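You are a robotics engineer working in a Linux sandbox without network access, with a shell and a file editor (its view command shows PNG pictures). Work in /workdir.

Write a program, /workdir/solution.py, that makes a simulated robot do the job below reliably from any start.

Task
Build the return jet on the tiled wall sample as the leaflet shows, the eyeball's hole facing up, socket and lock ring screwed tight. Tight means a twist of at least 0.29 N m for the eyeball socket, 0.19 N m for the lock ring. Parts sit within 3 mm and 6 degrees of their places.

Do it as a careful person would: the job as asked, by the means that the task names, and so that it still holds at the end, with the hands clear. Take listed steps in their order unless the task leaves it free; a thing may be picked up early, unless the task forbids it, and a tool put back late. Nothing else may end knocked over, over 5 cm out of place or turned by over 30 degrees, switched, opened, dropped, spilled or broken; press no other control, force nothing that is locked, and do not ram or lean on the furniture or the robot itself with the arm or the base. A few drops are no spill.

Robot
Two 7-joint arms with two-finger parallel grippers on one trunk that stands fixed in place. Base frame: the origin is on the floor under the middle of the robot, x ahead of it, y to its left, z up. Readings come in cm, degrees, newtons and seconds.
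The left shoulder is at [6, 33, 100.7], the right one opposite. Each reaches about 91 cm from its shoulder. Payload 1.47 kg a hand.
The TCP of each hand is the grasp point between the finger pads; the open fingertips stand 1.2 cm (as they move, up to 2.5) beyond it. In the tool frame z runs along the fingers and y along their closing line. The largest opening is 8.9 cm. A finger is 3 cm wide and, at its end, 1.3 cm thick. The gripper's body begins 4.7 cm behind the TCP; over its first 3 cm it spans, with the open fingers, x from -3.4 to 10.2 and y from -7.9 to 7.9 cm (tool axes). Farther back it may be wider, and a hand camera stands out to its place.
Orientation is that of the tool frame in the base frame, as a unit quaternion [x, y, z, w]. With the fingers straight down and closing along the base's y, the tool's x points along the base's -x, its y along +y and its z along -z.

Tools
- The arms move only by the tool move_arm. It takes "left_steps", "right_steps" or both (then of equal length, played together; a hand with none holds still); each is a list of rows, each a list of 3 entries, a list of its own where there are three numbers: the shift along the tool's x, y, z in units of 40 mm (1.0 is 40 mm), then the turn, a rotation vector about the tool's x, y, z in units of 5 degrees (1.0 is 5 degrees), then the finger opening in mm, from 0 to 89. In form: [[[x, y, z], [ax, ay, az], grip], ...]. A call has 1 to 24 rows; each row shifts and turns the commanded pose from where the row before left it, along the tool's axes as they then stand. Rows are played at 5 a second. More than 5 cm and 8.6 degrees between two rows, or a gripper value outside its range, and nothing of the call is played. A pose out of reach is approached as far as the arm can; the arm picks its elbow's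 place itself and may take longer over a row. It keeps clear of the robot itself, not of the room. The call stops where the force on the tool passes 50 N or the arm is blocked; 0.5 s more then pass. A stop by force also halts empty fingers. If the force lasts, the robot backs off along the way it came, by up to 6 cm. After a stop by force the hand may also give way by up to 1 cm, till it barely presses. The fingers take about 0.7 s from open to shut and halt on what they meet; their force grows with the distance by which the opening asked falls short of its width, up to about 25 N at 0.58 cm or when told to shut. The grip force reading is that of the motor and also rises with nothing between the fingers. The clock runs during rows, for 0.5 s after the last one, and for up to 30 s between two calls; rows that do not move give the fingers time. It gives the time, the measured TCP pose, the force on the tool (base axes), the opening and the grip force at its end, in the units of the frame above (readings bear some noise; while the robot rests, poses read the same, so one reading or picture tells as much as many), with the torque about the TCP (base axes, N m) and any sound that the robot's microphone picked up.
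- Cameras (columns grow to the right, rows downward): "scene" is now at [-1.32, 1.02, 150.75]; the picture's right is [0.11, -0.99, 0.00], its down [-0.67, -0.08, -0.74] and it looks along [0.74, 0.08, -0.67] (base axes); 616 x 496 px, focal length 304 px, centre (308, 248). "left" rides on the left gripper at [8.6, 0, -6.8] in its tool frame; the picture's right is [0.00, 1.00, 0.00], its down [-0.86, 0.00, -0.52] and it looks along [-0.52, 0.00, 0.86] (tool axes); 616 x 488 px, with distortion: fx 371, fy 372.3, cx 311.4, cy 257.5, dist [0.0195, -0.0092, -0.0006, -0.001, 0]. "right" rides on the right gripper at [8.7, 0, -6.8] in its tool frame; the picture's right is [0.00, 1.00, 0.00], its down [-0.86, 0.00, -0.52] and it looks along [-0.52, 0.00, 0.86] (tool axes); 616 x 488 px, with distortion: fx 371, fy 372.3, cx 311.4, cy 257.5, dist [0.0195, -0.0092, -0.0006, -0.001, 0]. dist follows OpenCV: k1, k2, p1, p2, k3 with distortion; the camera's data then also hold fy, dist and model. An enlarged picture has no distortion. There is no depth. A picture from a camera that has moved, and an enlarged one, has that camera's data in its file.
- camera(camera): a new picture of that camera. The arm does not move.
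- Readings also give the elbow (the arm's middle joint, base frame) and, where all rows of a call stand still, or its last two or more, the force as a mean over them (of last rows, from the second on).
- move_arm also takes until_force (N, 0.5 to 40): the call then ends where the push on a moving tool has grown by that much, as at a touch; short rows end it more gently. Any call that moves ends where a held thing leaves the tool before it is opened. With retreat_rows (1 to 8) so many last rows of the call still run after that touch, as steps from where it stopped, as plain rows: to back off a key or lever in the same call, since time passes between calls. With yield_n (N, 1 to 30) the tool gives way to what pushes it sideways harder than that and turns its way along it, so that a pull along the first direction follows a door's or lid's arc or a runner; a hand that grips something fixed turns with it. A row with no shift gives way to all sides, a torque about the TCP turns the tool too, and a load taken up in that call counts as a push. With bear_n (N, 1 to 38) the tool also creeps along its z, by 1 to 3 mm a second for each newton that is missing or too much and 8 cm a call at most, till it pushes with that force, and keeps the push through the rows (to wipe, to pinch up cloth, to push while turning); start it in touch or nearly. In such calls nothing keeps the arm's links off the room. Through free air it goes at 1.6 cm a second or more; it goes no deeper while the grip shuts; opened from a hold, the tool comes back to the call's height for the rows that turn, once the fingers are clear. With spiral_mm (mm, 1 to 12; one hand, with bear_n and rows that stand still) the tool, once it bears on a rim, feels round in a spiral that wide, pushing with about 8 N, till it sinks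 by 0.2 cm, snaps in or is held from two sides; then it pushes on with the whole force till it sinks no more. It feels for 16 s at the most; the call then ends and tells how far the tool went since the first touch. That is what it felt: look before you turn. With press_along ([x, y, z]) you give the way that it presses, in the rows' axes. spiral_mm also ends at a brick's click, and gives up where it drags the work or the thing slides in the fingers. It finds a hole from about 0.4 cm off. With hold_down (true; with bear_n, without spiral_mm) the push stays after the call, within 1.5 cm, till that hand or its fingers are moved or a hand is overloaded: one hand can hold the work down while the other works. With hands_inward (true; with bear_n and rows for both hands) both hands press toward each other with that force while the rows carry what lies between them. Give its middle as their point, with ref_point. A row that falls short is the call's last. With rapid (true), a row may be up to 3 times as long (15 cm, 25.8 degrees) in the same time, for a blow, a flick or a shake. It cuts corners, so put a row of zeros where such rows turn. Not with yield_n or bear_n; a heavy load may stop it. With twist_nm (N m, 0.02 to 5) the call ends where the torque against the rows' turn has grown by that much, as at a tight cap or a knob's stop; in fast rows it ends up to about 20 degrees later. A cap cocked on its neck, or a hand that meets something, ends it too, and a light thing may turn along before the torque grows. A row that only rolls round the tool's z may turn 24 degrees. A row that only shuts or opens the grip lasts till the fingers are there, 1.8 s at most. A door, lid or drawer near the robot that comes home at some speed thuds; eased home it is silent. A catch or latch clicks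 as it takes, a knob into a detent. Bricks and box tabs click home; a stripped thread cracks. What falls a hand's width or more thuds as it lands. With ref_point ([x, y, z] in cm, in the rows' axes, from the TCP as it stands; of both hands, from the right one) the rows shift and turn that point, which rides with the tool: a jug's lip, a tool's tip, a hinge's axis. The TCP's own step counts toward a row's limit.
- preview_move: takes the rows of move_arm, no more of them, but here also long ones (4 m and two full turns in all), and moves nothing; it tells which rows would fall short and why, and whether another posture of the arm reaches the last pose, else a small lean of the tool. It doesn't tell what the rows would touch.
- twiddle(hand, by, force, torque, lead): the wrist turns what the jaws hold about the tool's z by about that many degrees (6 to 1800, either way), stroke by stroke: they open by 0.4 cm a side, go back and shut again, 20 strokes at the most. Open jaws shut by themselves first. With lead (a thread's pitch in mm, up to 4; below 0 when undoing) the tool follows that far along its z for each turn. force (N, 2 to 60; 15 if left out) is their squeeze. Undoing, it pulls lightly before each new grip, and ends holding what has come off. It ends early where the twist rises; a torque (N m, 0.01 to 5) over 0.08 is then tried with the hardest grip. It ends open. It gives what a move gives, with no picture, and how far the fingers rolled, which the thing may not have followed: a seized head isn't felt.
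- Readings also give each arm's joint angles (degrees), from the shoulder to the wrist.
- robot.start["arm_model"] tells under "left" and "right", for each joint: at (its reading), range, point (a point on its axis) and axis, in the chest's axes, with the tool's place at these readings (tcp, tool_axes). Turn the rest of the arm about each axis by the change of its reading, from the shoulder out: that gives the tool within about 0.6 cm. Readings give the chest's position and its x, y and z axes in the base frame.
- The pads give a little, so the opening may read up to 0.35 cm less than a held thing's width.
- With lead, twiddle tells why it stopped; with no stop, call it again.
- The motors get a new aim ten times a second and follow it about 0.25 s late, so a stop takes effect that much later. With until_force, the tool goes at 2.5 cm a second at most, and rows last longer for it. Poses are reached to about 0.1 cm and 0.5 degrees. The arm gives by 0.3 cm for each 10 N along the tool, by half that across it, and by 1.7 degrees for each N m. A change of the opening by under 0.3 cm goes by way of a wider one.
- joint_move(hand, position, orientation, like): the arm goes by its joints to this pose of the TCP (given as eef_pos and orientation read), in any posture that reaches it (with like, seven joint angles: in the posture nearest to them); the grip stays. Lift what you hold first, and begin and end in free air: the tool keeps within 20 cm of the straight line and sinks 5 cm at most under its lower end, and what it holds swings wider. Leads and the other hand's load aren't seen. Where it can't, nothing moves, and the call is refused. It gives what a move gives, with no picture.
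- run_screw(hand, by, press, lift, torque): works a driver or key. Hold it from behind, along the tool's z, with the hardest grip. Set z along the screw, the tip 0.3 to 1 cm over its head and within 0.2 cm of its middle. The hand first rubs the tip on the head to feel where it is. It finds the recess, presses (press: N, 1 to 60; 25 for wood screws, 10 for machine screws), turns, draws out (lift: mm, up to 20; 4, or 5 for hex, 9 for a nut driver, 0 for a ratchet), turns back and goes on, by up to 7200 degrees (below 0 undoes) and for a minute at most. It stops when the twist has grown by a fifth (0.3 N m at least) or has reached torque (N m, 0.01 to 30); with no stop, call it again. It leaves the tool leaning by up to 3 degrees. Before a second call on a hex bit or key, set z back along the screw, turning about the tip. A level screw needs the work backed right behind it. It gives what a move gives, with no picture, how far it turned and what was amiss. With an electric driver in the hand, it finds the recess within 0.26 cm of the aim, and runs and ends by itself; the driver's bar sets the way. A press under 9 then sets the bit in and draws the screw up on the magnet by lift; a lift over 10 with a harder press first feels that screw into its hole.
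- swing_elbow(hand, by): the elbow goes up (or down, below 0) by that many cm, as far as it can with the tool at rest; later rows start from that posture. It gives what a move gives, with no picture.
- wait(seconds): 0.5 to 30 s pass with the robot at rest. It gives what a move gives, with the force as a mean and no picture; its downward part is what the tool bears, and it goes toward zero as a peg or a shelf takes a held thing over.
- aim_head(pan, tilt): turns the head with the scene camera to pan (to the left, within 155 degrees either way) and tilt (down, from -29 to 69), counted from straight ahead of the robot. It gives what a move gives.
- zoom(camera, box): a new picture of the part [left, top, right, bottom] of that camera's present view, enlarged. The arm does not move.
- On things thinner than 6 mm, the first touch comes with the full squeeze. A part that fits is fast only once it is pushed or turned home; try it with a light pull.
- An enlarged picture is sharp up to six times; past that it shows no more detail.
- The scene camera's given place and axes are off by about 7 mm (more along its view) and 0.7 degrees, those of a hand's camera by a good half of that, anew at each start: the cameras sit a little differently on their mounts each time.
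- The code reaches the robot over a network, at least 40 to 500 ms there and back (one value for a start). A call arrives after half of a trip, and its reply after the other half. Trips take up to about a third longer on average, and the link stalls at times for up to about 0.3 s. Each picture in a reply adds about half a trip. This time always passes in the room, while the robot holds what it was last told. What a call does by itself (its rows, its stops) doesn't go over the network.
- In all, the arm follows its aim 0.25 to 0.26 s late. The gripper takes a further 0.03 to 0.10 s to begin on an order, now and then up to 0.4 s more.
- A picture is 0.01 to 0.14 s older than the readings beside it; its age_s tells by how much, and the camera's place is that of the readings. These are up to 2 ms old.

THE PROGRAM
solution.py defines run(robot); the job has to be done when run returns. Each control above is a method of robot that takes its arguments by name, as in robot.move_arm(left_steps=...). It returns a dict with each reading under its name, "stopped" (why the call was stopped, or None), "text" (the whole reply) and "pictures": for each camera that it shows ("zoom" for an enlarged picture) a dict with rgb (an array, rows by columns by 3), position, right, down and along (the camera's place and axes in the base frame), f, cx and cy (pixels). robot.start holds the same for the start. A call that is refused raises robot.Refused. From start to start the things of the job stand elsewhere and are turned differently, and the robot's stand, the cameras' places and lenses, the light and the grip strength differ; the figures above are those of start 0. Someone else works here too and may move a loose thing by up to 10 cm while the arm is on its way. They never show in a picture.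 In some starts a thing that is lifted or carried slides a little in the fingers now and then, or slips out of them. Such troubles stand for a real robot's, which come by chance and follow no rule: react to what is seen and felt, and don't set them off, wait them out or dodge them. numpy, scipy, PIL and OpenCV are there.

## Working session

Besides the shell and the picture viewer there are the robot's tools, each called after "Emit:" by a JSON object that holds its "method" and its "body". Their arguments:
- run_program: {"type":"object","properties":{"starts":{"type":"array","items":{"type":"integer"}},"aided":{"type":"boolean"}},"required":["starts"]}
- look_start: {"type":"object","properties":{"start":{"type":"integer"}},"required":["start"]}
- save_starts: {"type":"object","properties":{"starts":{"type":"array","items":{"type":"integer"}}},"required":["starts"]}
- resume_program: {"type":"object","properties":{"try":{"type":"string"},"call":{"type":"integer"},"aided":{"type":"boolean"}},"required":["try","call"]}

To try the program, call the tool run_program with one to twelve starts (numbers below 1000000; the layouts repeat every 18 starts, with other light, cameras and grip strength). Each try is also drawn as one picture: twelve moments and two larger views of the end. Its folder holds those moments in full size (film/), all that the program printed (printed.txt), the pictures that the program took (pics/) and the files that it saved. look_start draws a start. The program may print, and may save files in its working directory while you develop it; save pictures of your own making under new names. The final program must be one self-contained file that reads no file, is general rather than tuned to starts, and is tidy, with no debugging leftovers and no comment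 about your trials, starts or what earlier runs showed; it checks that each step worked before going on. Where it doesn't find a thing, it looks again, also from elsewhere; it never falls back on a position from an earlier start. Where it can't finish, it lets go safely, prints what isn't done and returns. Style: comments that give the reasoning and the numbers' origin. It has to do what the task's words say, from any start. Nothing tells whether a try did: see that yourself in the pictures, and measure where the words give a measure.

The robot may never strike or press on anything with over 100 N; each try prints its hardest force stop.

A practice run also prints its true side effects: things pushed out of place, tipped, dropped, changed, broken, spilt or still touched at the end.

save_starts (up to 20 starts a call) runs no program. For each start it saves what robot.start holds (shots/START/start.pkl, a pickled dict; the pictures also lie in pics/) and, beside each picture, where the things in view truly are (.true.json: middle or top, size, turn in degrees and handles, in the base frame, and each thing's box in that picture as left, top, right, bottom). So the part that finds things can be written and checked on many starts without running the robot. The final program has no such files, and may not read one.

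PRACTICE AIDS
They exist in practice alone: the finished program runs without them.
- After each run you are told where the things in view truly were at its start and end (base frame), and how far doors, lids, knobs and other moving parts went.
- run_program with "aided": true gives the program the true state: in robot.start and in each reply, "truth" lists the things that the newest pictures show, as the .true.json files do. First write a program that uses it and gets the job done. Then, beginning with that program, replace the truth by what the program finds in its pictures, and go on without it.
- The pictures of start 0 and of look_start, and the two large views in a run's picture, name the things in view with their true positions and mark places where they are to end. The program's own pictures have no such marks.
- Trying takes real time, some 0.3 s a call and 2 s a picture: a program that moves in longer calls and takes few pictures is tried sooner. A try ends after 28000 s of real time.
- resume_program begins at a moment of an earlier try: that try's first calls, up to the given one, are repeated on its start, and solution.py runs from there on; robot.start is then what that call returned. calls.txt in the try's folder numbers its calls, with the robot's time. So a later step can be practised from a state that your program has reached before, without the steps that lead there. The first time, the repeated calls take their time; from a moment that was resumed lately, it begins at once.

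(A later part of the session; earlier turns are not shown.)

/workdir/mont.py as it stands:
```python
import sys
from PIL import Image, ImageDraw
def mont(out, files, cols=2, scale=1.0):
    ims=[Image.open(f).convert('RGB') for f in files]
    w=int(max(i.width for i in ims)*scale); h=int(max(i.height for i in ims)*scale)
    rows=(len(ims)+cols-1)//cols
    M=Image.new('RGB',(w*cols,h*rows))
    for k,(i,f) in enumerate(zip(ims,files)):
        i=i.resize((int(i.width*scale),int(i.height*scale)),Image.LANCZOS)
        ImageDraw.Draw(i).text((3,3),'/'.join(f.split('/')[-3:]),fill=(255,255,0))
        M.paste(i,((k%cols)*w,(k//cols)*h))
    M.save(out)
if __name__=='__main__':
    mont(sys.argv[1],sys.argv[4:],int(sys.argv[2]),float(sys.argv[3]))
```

```bash
cd /workdir; cat > dev/geo.py <<'EOF'
import numpy as np, json, cv2, glob
from PIL import Image
from scipy.spatial.transform import Rotation as Rot
from scipy.optimize import least_squares
from scipy.ndimage import map_coordinates
class V:
    def __init__(s,path):
        j=json.load(open(path.replace('.png','.json'))); s.path=path
        s.rgb=np.array(Image.open(path).convert('RGB')); s.g=cv2.GaussianBlur(s.rgb.astype(np.float32),(0,0),0.8)
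        s.pos=np.array(j['position']); s.R=np.array([j['right'],j['down'],j['along']]).T
        s.f,s.cx,s.cy=j['f'],j['cx'],j['cy']
    def cam(s,d): return s.pos+s.R@d[:3], s.R@Rot.from_rotvec(np.radians(d[3:])).as_matrix()
    def proj(s,P,d):
        p,R=s.cam(d); q=(P-p)@R
        return np.stack([s.cx-0.5+s.f*q[...,0]/q[...,2],s.cy-0.5+s.f*q[...,1]/q[...,2]],-1)
    def samp(s,uv):
        return np.stack([map_coordinates(s.g[...,c],[uv[...,1],uv[...,0]],order=1,mode='nearest') for c in range(3)],-1)
PH=np.linspace(0,2*np.pi,120,endpoint=False)
def circ(c,r,z,ph=PH): return np.stack([c[0]+r*np.cos(ph),c[1]+r*np.sin(ph),z+0*ph],-1)
def normals(v,c,r,z,d):
    uv=v.proj(circ(c,r,z),d); t=v.proj(circ(c,r,z,PH+1e-3),d)-uv; t/=np.linalg.norm(t,axis=1,keepdims=True)
    return uv,np.stack([t[:,1],-t[:,0]],1)
def edges(v,c,r,z,d,w):
    uv,n=normals(v,c,r,z,d); s=np.arange(-w-1,w+1.01,0.5)
    I=v.samp(uv[:,None]+n[:,None]*s[None,:,None]); g=np.linalg.norm(I[:,2:]-I[:,:-2],axis=-1); s=s[1:-1]
    k=np.clip((g*np.exp(-0.5*(s/w)**2)).argmax(1),1,len(s)-2); i=np.arange(len(k))
    a,b,cc=g[i,k-1],g[i,k],g[i,k+1]; off=np.clip(0.5*(a-cc)/np.minimum(a-2*b+cc,-1e-6),-1,1)*0.5
    ok=(b>2.5)&(b>=a)&(b>=cc)&(uv>2).all(1)&(uv[:,0]<613)&(uv[:,1]<485)
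    return uv+n*(s[k]+off)[:,None],n,ok
def support(vs,ds,c,rs,zs):
    M=np.zeros((len(zs),len(rs)))
    for v,d in zip(vs,ds):
        gx=cv2.Sobel(v.g,cv2.CV_32F,1,0); gy=cv2.Sobel(v.g,cv2.CV_32F,0,1)
        for i,z in enumerate(zs):
            P=np.stack([c[0]+rs[:,None]*np.cos(PH),c[1]+rs[:,None]*np.sin(PH),z+0*rs[:,None]*PH],-1)
            uv=v.proj(P,d); t=np.roll(uv,-1,1)-np.roll(uv,1,1); t/=np.linalg.norm(t,axis=-1,keepdims=True)
            m=uv.astype(np.float32)
            a=cv2.remap(gx,m[...,0],m[...,1],cv2.INTER_LINEAR); b=cv2.remap(gy,m[...,0],m[...,1],cv2.INTER_LINEAR)
            M[i]+=np.sqrt(np.linalg.norm(a*t[...,1:]-b*t[...,:1],axis=-1)).mean(1)
    return M/len(vs)
def peaks(M,rs,zs,n=12):
    from scipy.ndimage import maximum_filter
    mx=(maximum_filter(M,7)==M); I=np.argwhere(mx); I=sorted(I,key=lambda t:-M[t[0],t[1]])[:n]
    return [(round(float(rs[j]),2),round(float(zs[i]),2),round(float(M[i,j]),1)) for i,j in I]
def bundle(groups,c,circles,ws,fix_c=False,d0=None,fixcam=False,fixrz=False):
    # groups: list of lists of views (one camera each)
    ds=[np.zeros(6) for g in groups] if d0 is None else [d.copy() for d in d0]; c=np.array(c,float); circles=np.array(circles,float)
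    for it,w in enumerate(ws):
        E=[(gi,v,k)+edges(v,c,r,z,ds[gi],w) for gi,g in enumerate(groups) for v in g for k,(r,z) in enumerate(circles)]
        x0=np.r_[c,circles.ravel(),np.concatenate(ds)]; nc=circles.size
        def res(x,prior=True):
            cc=x[:2]; ci=x[2:2+nc].reshape(-1,2); dd=x[2+nc:].reshape(-1,6)
            out=[(((v.proj(circ(cc,*ci[k]),dd[gi])-e)*n).sum(1))[ok] for gi,v,k,e,n,ok in E]
            if prior:
                out.append((dd-(0 if not fixcam else np.array(d0))).ravel()*(1e3 if fixcam else 1.0))
                out.append((ci-circles).ravel()*(1e3 if (fixrz or w>8) else 0.1))
            return np.concatenate(out)
        x=least_squares(res,x0,loss='soft_l1' if w>8 else 'cauchy',f_scale=max(0.5,w/6)).x
        c=x[:2]; circles=x[2:2+nc].reshape(-1,2); ds=list(x[2+nc:].reshape(-1,6))
    r=res(x,False); print('median resid',np.median(abs(r)),'inl',(abs(r)<1).mean())
    return c,circles,ds
def draw(v,c,circles,d):
    im=v.rgb.copy()
    for r,z in circles:
        for u in v.proj(circ(c,r,z),d)[::2]: cv2.circle(im,(int(round(u[0])),int(round(u[1]))),1,(255,0,0),-1)
    return im
def grid(ims,cols,out):
    ims=list(ims)
    while len(ims)%cols: ims.append(ims[0]*0)
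    Image.fromarray(np.vstack([np.hstack(ims[i:i+cols]) for i in range(0,len(ims),cols)])).save(out)
EOF
cat > dev/g1.py <<'EOF'
from geo import *
import pickle
z=sorted(glob.glob('../runs/005_start7/pics/*zoom.png')); print([p[-12:-9] for p in z])
R=[V(p) for p in z[:5]]; L=[V(p) for p in z[16:21]]
c,ci,ds=bundle([R,L],[65.5,0],[(5.0,79.0),(2.45,78.4)],[25,20,12,8,6,4,3])
print(c,ci,np.round(ds,3))
rs=np.arange(1.5,5.5,0.02); zs=np.arange(75,79.5,0.02)
M=support(R+L,[ds[0]]*5+[ds[1]]*5,c,rs,zs); print(peaks(M,rs,zs,15))
Image.fromarray((255*(M/M.max())[::-1]).astype(np.uint8)).resize((len(rs)*3,len(zs)*3)).save('../tmp/b.png')
grid([draw(v,c,ci,ds[0]) for v in R[:3]]+[draw(v,c,ci,ds[1]) for v in L[2:]],3,'../tmp/a.png')
pickle.dump(ds,open('ds7.pkl','wb'))
EOF
cd dev; time python3 g1.py
```

```text
['043', '047', '050', '054', '057', '061', '064', '067', '071', '075', '079', '082', '086', '089', '093', '096', '102', '106', '109', '112', '116', '119']
median resid 0.3206905984799754 inl 0.8366257341163909
[6.55116243e+01 2.18598656e-02] [[ 4.77717519 78.96016067]
 [ 2.4104076  78.14068962]] [[-0.242  0.187 -0.188  0.502  0.097 -0.6  ]
 [ 1.227 -0.196 -0.23  -1.202 -4.868  3.444]]
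[(2.42, 78.14, 16.5), (4.78, 78.96, 15.3), (4.28, 78.64, 13.8), (2.52, 78.28, 11.5), (4.56, 78.96, 9.1), (4.6, 79.18, 9.0), (4.16, 78.14, 8.8), (4.18, 78.32, 8.7), (4.78, 77.98, 8.6), (4.02, 78.28, 8.4), (4.02, 78.46, 8.4), (4.46, 79.36, 8.3), (4.7, 77.52, 7.9), (4.8, 78.18, 7.7), (4.3, 78.0, 7.7)]
real	0m24.604s
user	0m27.633s
sys	0m0.441s
```

View /workdir/tmp/a.png

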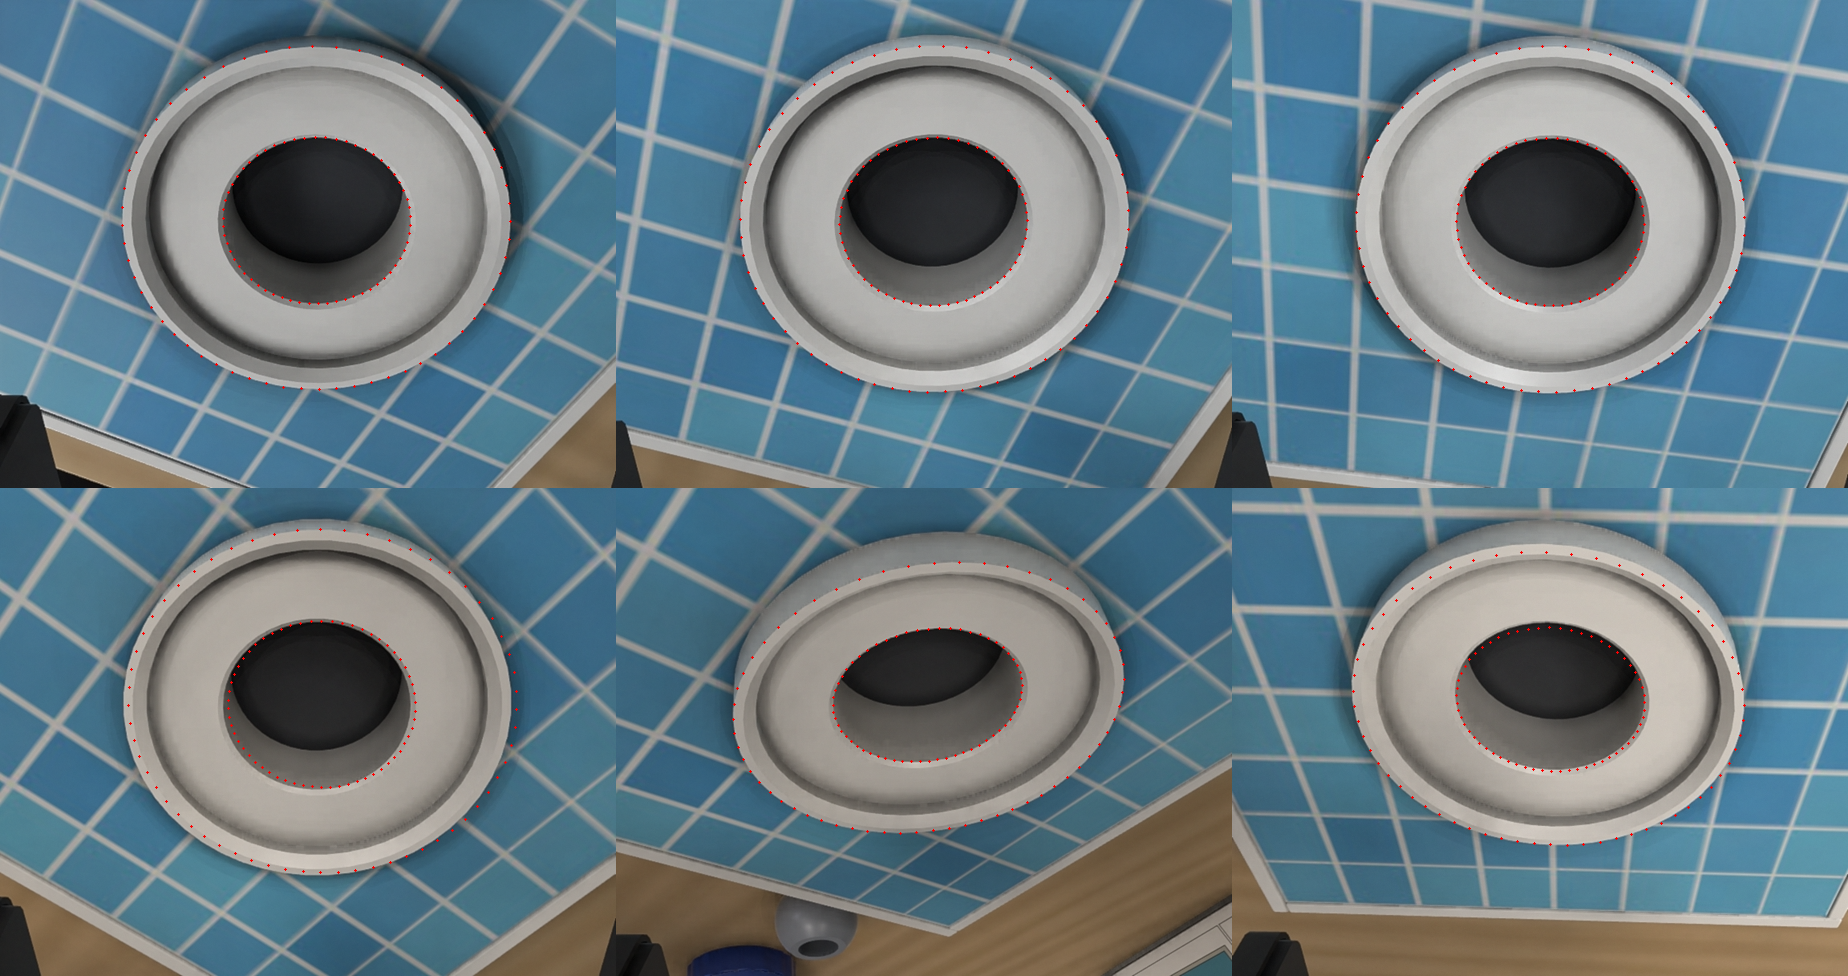

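```bash
cd /workdir; python3 mont.py tmp/a.png 3 0.8 $(for n in 067 071 075 079 082 086 089 093 096; do echo runs/005_start7/pics/${n}_zoom.png; done)
cat > dev/g2.py <<'EOF'
from geo import *
import pickle
ds=pickle.load(open('ds7.pkl','rb'))
P=lambda n:V(f'../runs/005_start7/pics/{n}_zoom.png')
out=[]
for name,vs,c,cir,zr in [('eye',['071','075'],[73.0,-15.7],[(0.9,76.9),(1.23,76.9)],(74,77.3)),('lock',['079','082','086'],[74.2,-24.5],[(1.65,76.2),(2.5,76.2)],(73.8,76.6)),('sock',['089','093','096'],[57.8,-22.1],[(2.05,78.4),(2.3,78.4)],(73.8,78.8))]:
    vs=[P(n) for n in vs]
    c,ci,_=bundle([vs],c,cir,[10,8,6,4,3],d0=[ds[0]],fixcam=True)
    print(name,c,np.round(ci,2))
    rs=np.arange(0.6,3.2,0.02); zs=np.arange(*zr,0.02)
    M=support(vs,[ds[0]]*3,c,rs,zs); print(peaks(M,rs,zs,12))
EOF
cd dev; python3 g2.py
```

```text
median resid 0.07772273366904744 inl 1.0
eye [ 72.882932   -15.67765347] [[ 0.89 76.87]
 [ 1.22 76.87]]
[(0.88, 76.88, 11.0), (1.22, 76.88, 6.2), (0.96, 77.04, 5.7), (0.78, 77.12, 5.1), (1.92, 75.18, 5.0), (1.04, 77.18, 4.9), (1.6, 76.46, 4.8), (1.82, 76.1, 4.8), (0.72, 76.54, 4.7), (1.12, 77.02, 4.6), (1.9, 75.84, 4.5), (1.86, 75.0, 4.5)]
median resid 0.18944400520261187 inl 0.9118589743589743
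lock [ 74.1375961 -24.4848127] [[ 1.7  76.28]
 [ 2.58 76.28]]
[(1.7, 76.24, 11.3), (2.58, 76.24, 8.6), (2.84, 75.46, 6.6), (2.86, 75.34, 6.4), (1.74, 75.6, 6.3), (1.76, 75.5, 6.3), (3.0, 74.26, 6.0), (2.98, 74.42, 5.9), (2.96, 74.54, 5.9), (2.9, 75.06, 5.8), (2.72, 75.2, 5.7), (2.94, 74.68, 5.7)]
median resid 0.37203228407136274 inl 0.807495741056218
sock [ 57.89993937 -22.20561884] [[ 2.03 78.16]
 [ 2.4  78.02]]
[(2.04, 78.12, 8.8), (2.4, 78.0, 8.5), (2.02, 78.28, 7.8), (1.22, 76.9, 7.0), (2.84, 77.24, 7.0), (2.44, 77.44, 6.9), (2.58, 77.76, 6.8), (2.4, 74.08, 6.2), (2.54, 77.62, 6.2), (2.06, 78.4, 6.0), (2.14, 78.32, 5.9), (2.44, 77.72, 5.9)]
```

View /workdir/tmp/a.png

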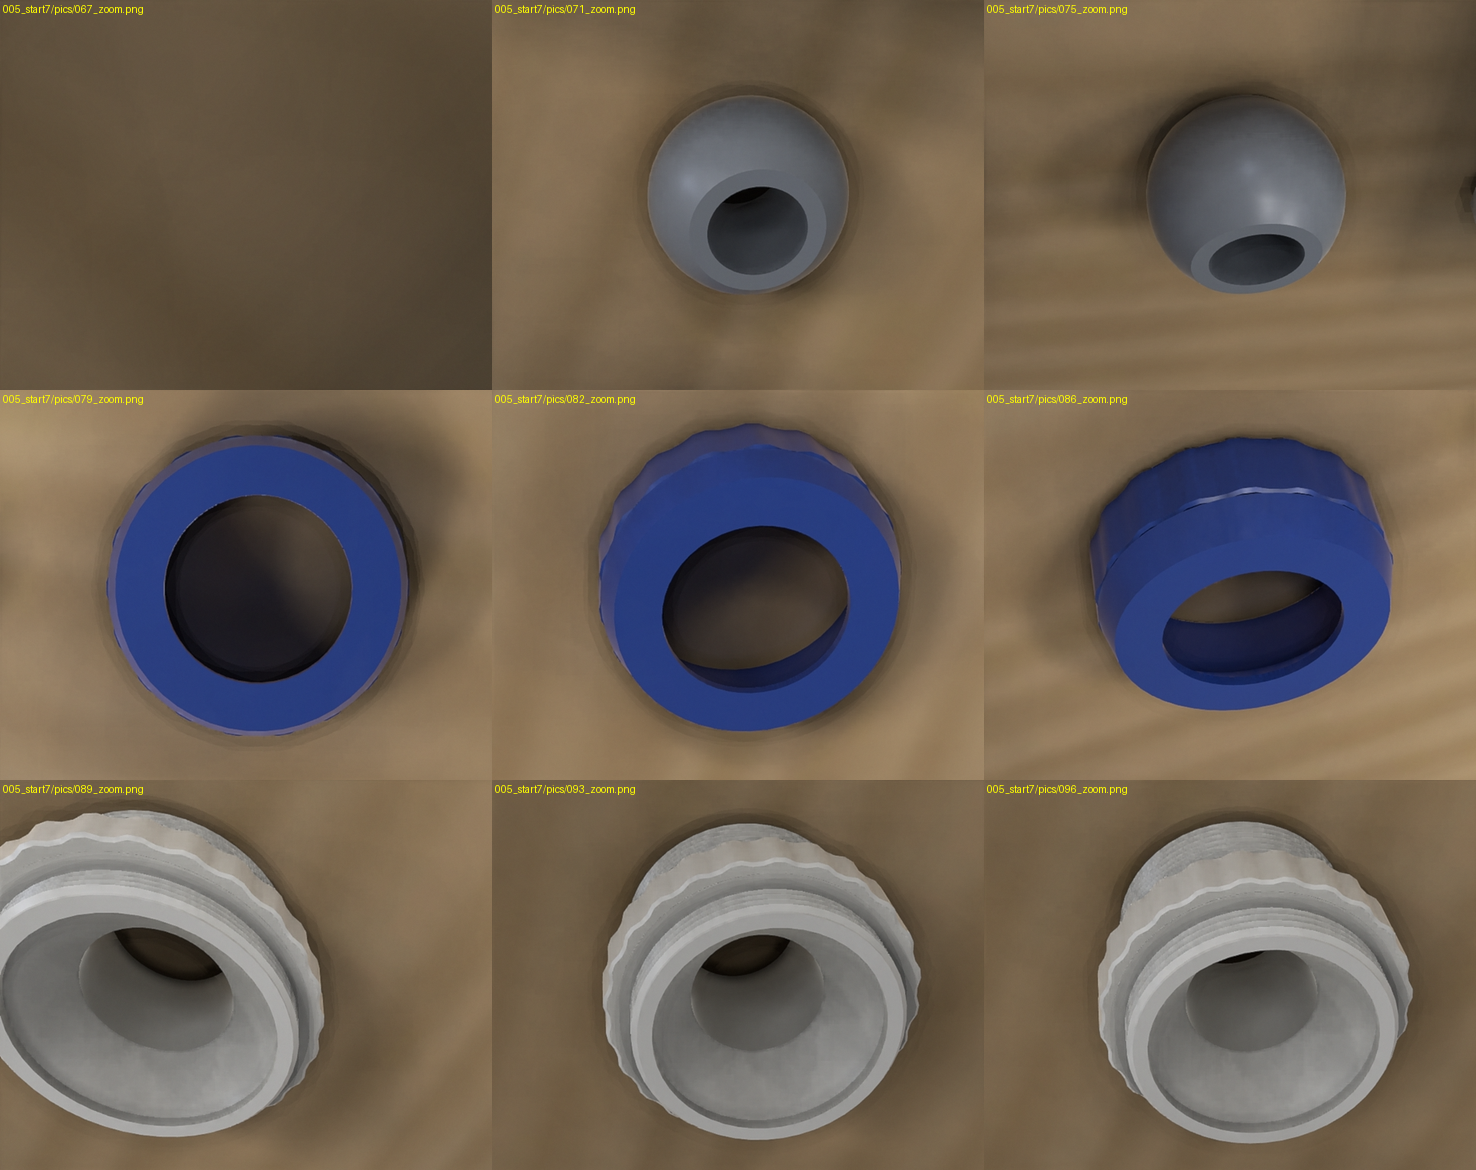

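```bash
cd /workdir; cat > dev/lib1.py <<'EOF'
import numpy as np, time, pickle
from scipy.spatial.transform import Rotation as Rot
DOWN = np.diag([-1.0, 1.0, -1.0]); UP=np.array([0,0,1.])
def rot(v): return Rot.from_rotvec(np.radians(np.asarray(v,float))).as_matrix()
def rotvec(R): return np.degrees(Rot.from_matrix(R).as_rotvec())
def wrap(a): return (a+180)%360-180
def attitude(yaw,lean=(0,0)): return rot([lean[0],lean[1],0])@rot([0,0,yaw])@DOWN
def tip(gap): return 1.22+np.sqrt(5.5**2-(3.55-(8.9-gap)/2)**2)-4.2
def truth(r): return {t['name']:t for t in r.get('truth',[])}
def extra(r):
    return ' | '.join(l for l in r['text'].split('\n') if not l.startswith(('time','left_','right_','chest','head','right joints','left joints')))
class Arm:
    def __init__(s,robot,name):
        s.r=robot; s.name=name; s.last=robot.start; s.side=1 if name=='left' else -1
        s.grip=min(89,s.get('finger_gap')*10); s.sh=np.array([6,33.*s.side])
    def get(s,k): return s.last[s.name+'_'+k]
    @property
    def pos(s): return np.array(s.get('eef_pos'),float)
    @property
    def R(s): return Rot.from_quat(s.get('orientation')).as_matrix()
    def az(s,p): return np.degrees(np.arctan2(p[1]-s.sh[1],p[0]-s.sh[0]))
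    def yaw_for(s,p,roll): return s.az(p)+180-roll
    def lean_out(s,p,tilt):
        a=np.radians(s.az(p)); return tilt*np.array([np.sin(a),-np.cos(a)])
    def angles(s):
        R=s.R; ax=np.cross(-UP,R[:,2]); n=np.linalg.norm(ax)
        lean=ax/max(n,1e-9)*np.degrees(np.arctan2(n,-R[2,2]))
        Z=rot(-lean)@R@DOWN; yaw=np.degrees(np.arctan2(Z[1,0],Z[0,0]))
        g=s.yaw_for(s.pos,-s.side*s.get('joint angles')[6])
        return g+wrap(yaw-g),lean[:2]
    def show(s,tag=''):
        y,l=s.angles()
        print(tag,s.name[0],s.pos,'yaw %.1f'%y,np.round(l,1),'F',s.get('wrist_force'),'T',s.get('ft_torque'),'gap',s.get('finger_gap'),s.get('grip_force'),'q',np.round(s.get('joint angles')).astype(int).tolist(),'t',s.last['time'],extra(s.last)[:230])
    def play(s,rows,**kw):
        for i in range(0,len(rows),24):
            s.last=s.r.move_arm(**{s.name+'_steps':rows[i:i+24]},**kw)
            if s.last['stopped']: break
        return s.last['stopped']
    def go(s,p,yaw=None,lean=None,grip=None,step=4.0,tol=None,**kw):
        if grip is not None: s.grip=grip
        y0,l0=s.angles(); p=np.array(p,float)
        yaw=y0 if yaw is None else yaw; lean=np.zeros(2) if lean is None else np.array(lean,float)
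        for k in range(4):
            p0=s.pos; y0,l0=s.angles()
            n=max(1,int(np.ceil(max(np.linalg.norm(p-p0)/step,(abs(yaw-y0)+np.linalg.norm(lean-l0))/8))))
            Rs=[attitude(y0+(yaw-y0)*t,l0+(lean-l0)*t) for t in np.linspace(0,1,n+1)]
            rows=[[(A.T@(p-p0)/n/4).tolist(),(rotvec(A.T@B)/5).tolist(),s.grip] for A,B in zip(Rs,Rs[1:])]
            st=s.play(rows,**kw)
            if st or tol is None or np.linalg.norm(s.pos-p)<tol: break
        return st
    def shift(s,d,step=0.5,**kw):
        d=np.array(d,float); n=max(1,int(np.ceil(np.linalg.norm(d)/step)))
        return s.play([[(s.R.T@d/n/4).tolist(),[0,0,0],s.grip]]*n,**kw)
    def set_grip(s,g,n=1):
        s.grip=g; return s.play([[[0,0,0],[0,0,0],g]]*n)
    def posture(s,p,roll=0,tilt=0):
        R=attitude(s.yaw_for(p,roll),s.lean_out(p,tilt))
        s.last=s.r.joint_move(hand=s.name,position=list(map(float,p)),orientation=Rot.from_matrix(R).as_quat().tolist(),like=[-s.side*s.az(p),25,0,95,0,60,-s.side*roll])
    def snap(s,P,rad,cam=None):
        cam=cam or s.name
        R=s.R; pos=s.pos+R@[8.65,0,-6.75]; C=R@np.array([[0,1,0],[-.855,0,-.519],[-.519,0,.855]]).T
        q=(np.array(P,float)-pos)@C; u=311+371*q[0]/q[2]; v=257+371*q[1]/q[2]; r=371*rad/q[2]
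        box=[max(0,int(u-r*1.26)),max(0,int(v-r)),min(616,int(u+r*1.26)),min(488,int(v+r))]
        z=s.r.zoom(camera=cam,box=box)
        return z
def tr(z,*names):
    T=truth(z)
    for n in names:
        if n in T: print('   TRUTH',n,T[n]['centre'],T[n]['foot_top_z'],'yaw',T[n]['yaw'],'tilt',T[n]['tilt'])
EOF
cat > dev/e3.py <<'EOF'
def run(robot):
    L=Arm(robot,'left'); R=Arm(robot,'right'); T=truth(robot.start); F=np.array([65.5,0,79])
    R.posture([55,-28,98],0); L.posture([55,25,98],0)
    for n,ztip,h in [('rubber gasket',75.4,75.7),('face ring',74.1,74.0)]:
        c=np.array(T[n]['centre']); yaw=156
        for roll,tilt,back in [(0,25,0),(-90,0,2),(-150,25,6)]:
            d=np.r_[c[:2]-L.sh,0]; d/=np.linalg.norm(d)
            p=np.array([c[0],c[1],85])-d*back
            L.go(p,L.yaw_for(p,roll),L.lean_out(p,tilt)); z=L.snap(c,5.5)
        L.go([c[0],c[1],82],yaw,tol=0.1,grip=89); z=L.snap(c,5.5); tr(z,n); c=np.array(truth(z)[n]['centre'])
        L.go([c[0],c[1],78.5],yaw,tol=0.07); L.show('hover')
        L.go([c[0],c[1],ztip+tip(8.3)],yaw,step=0.5,until_force=4); L.show('down'); tr(L.snap(c,5.5),n)
        L.set_grip(0); L.show('grip')
        L.go([c[0],c[1],84],yaw); L.show('lift'); tr(L.snap(L.pos-[0,0,1],5.5),n)
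        L.go([65.5,0,83],yaw,tol=0.07); L.show('over'); tr(L.snap(L.pos-[0,0,1],5.5),n)
        if n=='face ring':
            R.go([62,-17,84],R.yaw_for([62,-17],-120),rot([0,0,0])[0,:2]*0+np.array([35,0])); R.show('side'); R.snap(L.pos-[0,0,1.5],5.5); R.go([55,-28,98],R.yaw_for([55,-28],0))
        L.shift([0,0,-4],step=0.2,until_force=3); L.show('touch'); tr(L.snap(F,5.5),n)
        L.set_grip(89); L.show('open')
        L.go([65.5,0,88],yaw); tr(L.snap(F,5.5),n)
    L.go([58,25,92],L.yaw_for([58,25],0))
    n='eyeball socket'; c=np.array(T[n]['centre']); yaw=R.yaw_for(c,-90)
    R.go([c[0],c[1],86],yaw,tol=0.1); z=R.snap(c,4); tr(z,n); c=np.array(truth(z)[n]['centre'])
    R.go([c[0],c[1],82],yaw,tol=0.07,grip=75)
    R.go([c[0],c[1],76.55+tip(5.6)],yaw,step=0.5,until_force=4); R.show('down')
    R.set_grip(0); R.show('grip')
    R.go([c[0],c[1],88],yaw); tr(R.snap(R.pos-[0,0,2],4),n)
    yaw=R.yaw_for(F,-150)
    R.go([65.5,0,88],yaw,tol=0.07)
    L.go([65.5,16,86],L.yaw_for([65.5,16],-110),[-50,0]); L.show('side'); L.snap(R.pos-[0,0,2.5],4); L.go([58,25,92],L.yaw_for([58,25],0))
    R.go([65.5,0,85.5],yaw,tol=0.07); R.show('over')
    R.shift([0,0,-4],step=0.2,until_force=4); R.show('touch'); tr(R.snap(F,5.5),n)
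    for i in range(7):
        R.play([[[0,0,0],[0,0,3],0]]*3,bear_n=6,twist_nm=0.25); R.show('turn')
    tr(R.snap(F,5.5),n)
EOF
cat dev/lib1.py dev/e3.py > solution.py
```

```text
(no output)
```

Emit:
{"method": "run_program", "body": {"starts": [7], "aided": true}}

```text
start 7: the program ran to its end; ended at 165 s after 91 calls; force stops 0; side effects: jet socket is still touched; picture: runs/006_start7/film.png
truly, at the start (base frame, cm): rubber gasket middle [58.6, 20.0, 75.9], turned -114.0 degrees; face ring middle [71.1, 24.8, 74.5], turned -86.0 degrees; jet eyeball middle [73.0, -15.7, 75.4], turned -84.0 degrees; eyeball socket middle [57.8, -22.1, 76.2], turned -103.0 degrees; lock ring middle [74.2, -24.5, 75.1], turned -125.0 degrees; gasket rest middle [58.6, 20.0, 74.8], turned -114.0 degrees; tiled wall sample middle [65.5, 0.0, 76.5], turned -90.0 degrees
truly, at the end (base frame, cm): rubber gasket middle [65.4, 0.0, 78.5], turned -114.0 degrees; face ring middle [65.5, 0.0, 79.2], turned -87.0 degrees; jet eyeball middle [73.0, -15.7, 75.4], turned -84.0 degrees; eyeball socket middle [65.5, 0.0, 80.1], turned 13.0 degrees; lock ring middle [74.2, -24.5, 75.1], turned -125.0 degrees; tiled wall sample middle [65.5, 0.0, 76.5], turned -90.0 degrees; gasket rest middle [58.6, 20.0, 74.8], turned -114.0 degrees; leaflet middle [101.5, 5.1, 87.3], turned -77.0 degrees
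w 156.0 [ 0. -0.] F [-0.6, 0.0, -0.1] T [-0.03, 0.0, 0.04] gap 8.86 0.0 q [19, 54, 17, 65, -16, 63, 12] t 107.1 
   TRUTH face ring [65.5, -0.2, 79.2] [78.7, 79.8] yaw -87.0 tilt 0
   TRUTH eyeball socket [57.8, -22.1, 76.2] [74.0, 78.4] yaw -103.0 tilt 0
down r [ 57.73 -22.04  78.69] yaw 281.8 [-0.4  0. ] F [0.4, 0.0, -0.8] T [0.01, 0.01, 0.0] gap 7.45 0.0 q [24, 26, -13, 114, 8, 40, -95] t 123.9 
grip r [ 57.77 -22.06  78.73] yaw 281.8 [-0.4 -0.1] F [0.3, 0.2, 0.7] T [-0.02, -0.02, 0.0] gap 5.68 28.6 q [24, 26, -13, 114, 8, 40, -95] t 126.2 
   TRUTH eyeball socket [57.8, -22.2, 85.7] [83.5, 87.9] yaw -103.0 tilt 1
side l [65.5  15.91 85.74] yaw 274.1 [-50.2  -0.1] F [0.1, 0.3, 0.5] T [0.0, -0.05, 0.01] gap 8.86 0.0 q [-10, 38, 14, 94, 50, 60, 65] t 139.8 
over r [ 6.545e+01 -1.000e-02  8.550e+01] yaw 359.2 [ 0. -0.] F [0.0, 1.1, 0.1] T [0.02, -0.03, -0.04] gap 5.62 27.1 q [27, 50, 4, 62, -3, 68, -149] t 148.7 
touch r [6.544e+01 1.000e-02 8.282e+01] yaw 359.1 [ 0. -0.] F [-0.4, 0.2, 0.4] T [0.03, 0.0, 0.02] gap 5.62 26.6 q [27, 51, 4, 64, -3, 65, -148] t 152.8 stopped in row 16 (right hand): the force on the tool changed by as much as was asked; the commanded pose now lies on the row's line, as far along as the tool got
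   TRUTH eyeball socket [65.5, 0.0, 80.3] [78.1, 82.5] yaw -32.0 tilt 0
turn r [6.546e+01 6.000e-02 8.279e+01] yaw 313.9 [ 0.1 -0. ] F [-3.2, -2.0, 5.7] T [-0.03, 0.08, 0.0] gap 5.62 26.6 q [31, 51, -3, 64, 3, 65, -106] t 154.9 
turn r [6.549e+01 8.000e-02 8.275e+01] yaw 269.1 [ 0.1 -0.1] F [-2.5, -2.0, 5.3] T [-0.03, 0.07, 0.04] gap 5.62 26.3 q [35, 52, -10, 64, 9, 65, -64] t 156.5 
turn r [6.553e+01 6.000e-02 8.272e+01] yaw 224.0 [ 0.1 -0.3] F [-0.6, -0.7, 4.6] T [-0.05, 0.06, 0.04] gap 5.62 26.4 q [39, 52, -17, 64, 15, 66, -22] t 158.1 
turn r [6.554e+01 1.000e-02 8.269e+01] yaw 179.0 [-0.  -0.2] F [-1.6, -1.4, 4.4] T [-0.11, 0.05, 0.07] gap 5.62 26.7 q [43, 54, -24, 63, 21, 67, 21] t 159.7 
turn r [ 6.552e+01 -4.000e-02  8.266e+01] yaw 134.0 [-0.  -0.1] F [-2.1, -2.2, 6.0] T [-0.06, 0.17, 0.01] gap 5.62 26.6 q [46, 55, -30, 63, 26, 68, 63] t 161.3 
turn r [ 6.550e+01 -6.000e-02  8.263e+01] yaw 89.2 [-0.2 -0.1] F [-4.3, -3.9, 6.1] T [-0.01, 0.1, 0.03] gap 5.62 27.0 q [49, 57, -36, 62, 32, 70, 106] t 162.9 
turn r [ 6.545e+01 -4.000e-02  8.260e+01] yaw 44.0 [-0.1 -0.1] F [-3.0, -3.4, 4.9] T [-0.03, 0.03, 0.05] gap 5.62 26.2 q [52, 59, -42, 63, 37, 71, 149] t 164.4 
   TRUTH eyeball socket [65.5, 0.0, 80.1] [77.9, 82.3] yaw 13.0 tilt 0
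```

```bash
cd /workdir; d=$(ls -d runs/* | tail -1); echo $d; cat $d/printed.txt | cut -c1-330; ls $d/pics | grep png | tr '\n' ' '; tail -3 $d/calls.txt
```

```text
runs/006_start7
   TRUTH rubber gasket [58.6, 20.0, 75.9] [75.7, 76.1] yaw -114.0 tilt 0
hover l [58.65 20.   78.54] yaw 155.8 [ 0.1 -0. ] F [-0.3, 0.3, -0.4] T [0.01, -0.03, -0.02] gap 8.87 0.1 q [-2, 29, 17, 111, -12, 42, -2] t 31.6 
down l [58.57 19.97 76.73] yaw 156.2 [ 0.1 -0.1] F [0.1, 0.2, -0.1] T [-0.02, 0.02, 0.0] gap 8.87 0.0 q [-1, 31, 16, 111, -13, 39, -1] t 33.3 
   TRUTH rubber gasket [58.6, 20.0, 75.9] [75.7, 76.1] yaw -114.0 tilt 0
grip l [58.6  19.98 76.78] yaw 156.2 [ 0.1 -0.1] F [-0.5, 1.0, 1.2] T [0.0, -0.02, -0.02] gap 8.37 27.6 q [-1, 31, 16, 111, -13, 39, -1] t 35.7 
lift l [58.39 20.13 83.94] yaw 156.2 [-0.3  0.2] F [0.7, 1.3, -0.2] T [0.01, 0.01, 0.0] gap 8.37 28.0 q [-3, 23, 18, 110, -9, 48, -4] t 37.0 
   TRUTH rubber gasket [58.4, 20.1, 83.1] [82.9, 83.4] yaw -114.0 tilt 0
over l [6.550e+01 1.000e-02 8.297e+01] yaw 155.9 [0.1 0.3] F [0.4, 0.8, -0.4] T [0.0, 0.01, 0.03] gap 8.37 27.6 q [18, 53, 18, 63, -16, 67, 12] t 41.0 
   TRUTH rubber gasket [65.4, 0.0, 82.1] [81.9, 82.4] yaw -114.0 tilt 0
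touch l [ 6.539e+01 -5.000e-02  8.047e+01] yaw 155.9 [0.  0.1] F [-0.3, 0.1, 0.2] T [0.03, -0.02, 0.01] gap 8.37 27.9 q [19, 54, 18, 64, -16, 64, 12] t 45.7 stopped in row 16 (left hand): the force on the tool changed by as much as was asked; the commanded pose now lies on the row's line, as far along as the tool got
   TRUTH rubber gasket [65.4, 0.0, 79.6] [79.4, 79.8] yaw -114.0 tilt 0
open l [ 6.539e+01 -7.000e-02  8.047e+01] yaw 155.9 [0.  0.1] F [0.2, -0.7, 0.2] T [0.0, -0.02, -0.04] gap 8.88 0.1 q [19, 54, 18, 64, -16, 64, 12] t 47.6 
   TRUTH rubber gasket [65.4, 0.0, 78.5] [78.3, 78.7] yaw -114.0 tilt 0
   TRUTH face ring [71.1, 24.8, 74.5] [74.0, 75.1] yaw -86.0 tilt 0
hover l [71.15 24.8  78.49] yaw 155.6 [-0.1  0.1] F [-0.3, -0.3, -0.3] T [0.01, 0.0, -0.01] gap 8.88 0.0 q [-4, 50, 17, 75, -16, 57, -9] t 78.0 
down l [71.06 24.84 75.58] yaw 156.1 [ 0. -0.] F [0.2, 0.2, -0.5] T [0.03, -0.03, 0.01] gap 8.88 0.0 q [-4, 52, 16, 76, -16, 54, -8] t 80.1 
   TRUTH face ring [71.1, 24.8, 74.5] [74.0, 75.1] yaw -86.0 tilt 0
grip l [71.08 24.86 75.61] yaw 156.2 [ 0. -0.] F [-0.4, 0.2, -0.1] T [-0.02, -0.01, -0.01] gap 8.29 27.8 q [-4, 52, 16, 76, -16, 54, -8] t 82.5 
lift l [71.   24.85 84.08] yaw 156.2 [-0.  -0.1] F [-0.7, -0.6, -0.1] T [-0.02, 0.02, -0.02] gap 8.29 27.4 q [-5, 45, 17, 74, -14, 62, -10] t 84.2 
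   TRUTH face ring [71.1, 24.8, 83.0] [82.4, 83.5] yaw -86.0 tilt 0
over l [6.552e+01 1.000e-02 8.299e+01] yaw 155.8 [ 0.1 -0. ] F [0.0, -0.9, -0.3] T [0.0, 0.0, 0.03] gap 8.29 27.3 q [19, 52, 18, 63, -15, 66, 12] t 89.7 
   TRUTH face ring [65.6, 0.0, 81.9] [81.4, 82.5] yaw -87.0 tilt 0
side r [ 61.95 -16.95  84.15] yaw 316.2 [35.1  0. ] F [0.1, 0.0, 0.5] T [-0.01, 0.04, -0.01] gap 8.87 0.0 q [10, 29, -6, 103, 48, 55, -162] t 95.4 
touch l [65.42 -0.12 80.5 ] yaw 155.8 [ 0.1 -0. ] F [0.5, -0.8, 0.7] T [-0.05, 0.0, 0.0] gap 8.29 27.8 q [19, 54, 17, 65, -16, 63, 12] t 105.2 stopped in row 16 (left hand): the force on the tool changed by as much as was asked; the commanded pose now lies on the row's line, as far along as the tool got
   TRUTH face ring [65.5, -0.2, 79.4] [78.9, 80.0] yaw -87.0 tilt 0
open l [65.41 -0.09 80.49] yaw 156.0 [ 0. -0.] F [-0.6, 0.0, -0.1] T [-0.03, 0.0, 0.04] gap 8.86 0.0 q [19, 54, 17, 65, -16, 63, 12] t 107.1 
   TRUTH face ring [65.5, -0.2, 79.2] [78.7, 79.8] yaw -87.0 tilt 0
   TRUTH eyeball socket [57.8, -22.1, 76.2] [74.0, 78.4] yaw -103.0 tilt 0
down r [ 57.73 -22.04  78.69] yaw 281.8 [-0.4  0. ] F [0.4, 0.0, -0.8] T [0.01, 0.01, 0.0] gap 7.45 0.0 q [24, 26, -13, 114, 8, 40, -95] t 123.9 
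grip r [ 57.77 -22.06  78.73] yaw 281.8 [-0.4 -0.1] F [0.3, 0.2, 0.7] T [-0.02, -0.02, 0.0] gap 5.68 28.6 q [24, 26, -13, 114, 8, 40, -95] t 126.2 
   TRUTH eyeball socket [57.8, -22.2, 85.7] [83.5, 87.9] yaw -103.0 tilt 1
side l [65.5  15.91 85.74] yaw 274.1 [-50.2  -0.1] F [0.1, 0.3, 0.5] T [0.0, -0.05, 0.01] gap 8.86 0.0 q [-10, 38, 14, 94, 50, 60, 65] t 139.8 
over r [ 6.545e+01 -1.000e-02  8.550e+01] yaw 359.2 [ 0. -0.] F [0.0, 1.1, 0.1] T [0.02, -0.03, -0.04] gap 5.62 27.1 q [27, 50, 4, 62, -3, 68, -149] t 148.7 
touch r [6.544e+01 1.000e-02 8.282e+01] yaw 359.1 [ 0. -0.] F [-0.4, 0.2, 0.4] T [0.03, 0.0, 0.02] gap 5.62 26.6 q [27, 51, 4, 64, -3, 65, -148] t 152.8 stopped in row 16 (right hand): the force on the tool changed by as much as was asked; the commanded pose now lies on the row's line, as far along as the tool got
   TRUTH eyeball socket [65.5, 0.0, 80.3] [78.1, 82.5] yaw -32.0 tilt 0
turn r [6.546e+01 6.000e-02 8.279e+01] yaw 313.9 [ 0.1 -0. ] F [-3.2, -2.0, 5.7] T [-0.03, 0.08, 0.0] gap 5.62 26.6 q [31, 51, -3, 64, 3, 65, -106] t 154.9 
turn r [6.549e+01 8.000e-02 8.275e+01] yaw 269.1 [ 0.1 -0.1] F [-2.5, -2.0, 5.3] T [-0.03, 0.07, 0.04] gap 5.62 26.3 q [35, 52, -10, 64, 9, 65, -64] t 156.5 
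turn r [6.553e+01 6.000e-02 8.272e+01] yaw 224.0 [ 0.1 -0.3] F [-0.6, -0.7, 4.6] T [-0.05, 0.06, 0.04] gap 5.62 26.4 q [39, 52, -17, 64, 15, 66, -22] t 158.1 
turn r [6.554e+01 1.000e-02 8.269e+01] yaw 179.0 [-0.  -0.2] F [-1.6, -1.4, 4.4] T [-0.11, 0.05, 0.07] gap 5.62 26.7 q [43, 54, -24, 63, 21, 67, 21] t 159.7 
turn r [ 6.552e+01 -4.000e-02  8.266e+01] yaw 134.0 [-0.  -0.1] F [-2.1, -2.2, 6.0] T [-0.06, 0.17, 0.01] gap 5.62 26.6 q [46, 55, -30, 63, 26, 68, 63] t 161.3 
turn r [ 6.550e+01 -6.000e-02  8.263e+01] yaw 89.2 [-0.2 -0.1] F [-4.3, -3.9, 6.1] T [-0.01, 0.1, 0.03] gap 5.62 27.0 q [49, 57, -36, 62, 32, 70, 106] t 162.9 
turn r [ 6.545e+01 -4.000e-02  8.260e+01] yaw 44.0 [-0.1 -0.1] F [-3.0, -3.4, 4.9] T [-0.03, 0.03, 0.05] gap 5.62 26.2 q [52, 59, -42, 63, 37, 71, 149] t 164.4 
   TRUTH eyeball socket [65.5, 0.0, 80.1] [77.9, 82.3] yaw 13.0 tilt 0
000_left.png 000_right.png 000_scene.png 005_zoom.png 008_zoom.png 010_zoom.png 015_zoom.png 022_zoom.png 026_zoom.png 030_zoom.png 032_zoom.png 036_zoom.png 038_zoom.png 041_zoom.png 044_zoom.png 050_zoom.png 056_zoom.png 060_zoom.png 064_zoom.png 067_zoom.png 071_zoom.png 075_zoom.png 080_zoom.png 089_zoom.png 097_zoom.png 104_zoom.png 113_zoom.png 89 162.9 s move_arm
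90 164.4 s move_arm
91 164.8 s zoom
```

```bash
cd /workdir; python3 mont.py tmp/a.png 4 0.75 $(for n in 022 030 032 036 060 067 071 075 089 097 104 113; do echo runs/006_start7/pics/${n}_zoom.png; done)
cat > dev/e4.py <<'EOF'
def run(robot):
    L=Arm(robot,'left'); R=Arm(robot,'right'); F=np.array([65.5,0,79]); n='eyeball socket'
    R.grip=0
    done=False
    for s in range(3):
        R.set_grip(70); p=R.pos
        R.play([[[0,0,0],[0,0,-4.5],70]]*13); R.show('back')
        R.go([65.5,0,p[2]],tol=0.06); R.set_grip(0); R.show('grip')
        for i in range(6 if s<1 else 14):
            st=R.play([[[0,0,0],[0,0,3 if s<1 else 1.4],0]]*3,bear_n=4,twist_nm=0.15); R.show('turn')
            if st: done=True; break
        if done: break
    tr(R.snap(F,5.5),n)
    for i in range(12):
        R.play([[[0,0,0],[0,0,0.4],0]]+[[[0,0,0],[0,0,0],0]]*5); R.show('creep')
        if R.get('ft_torque')[2]>0.6: break
    tr(R.snap(F,5.5),n)
EOF
cat dev/lib1.py dev/e4.py > solution.py
```

```text
(no output)
```

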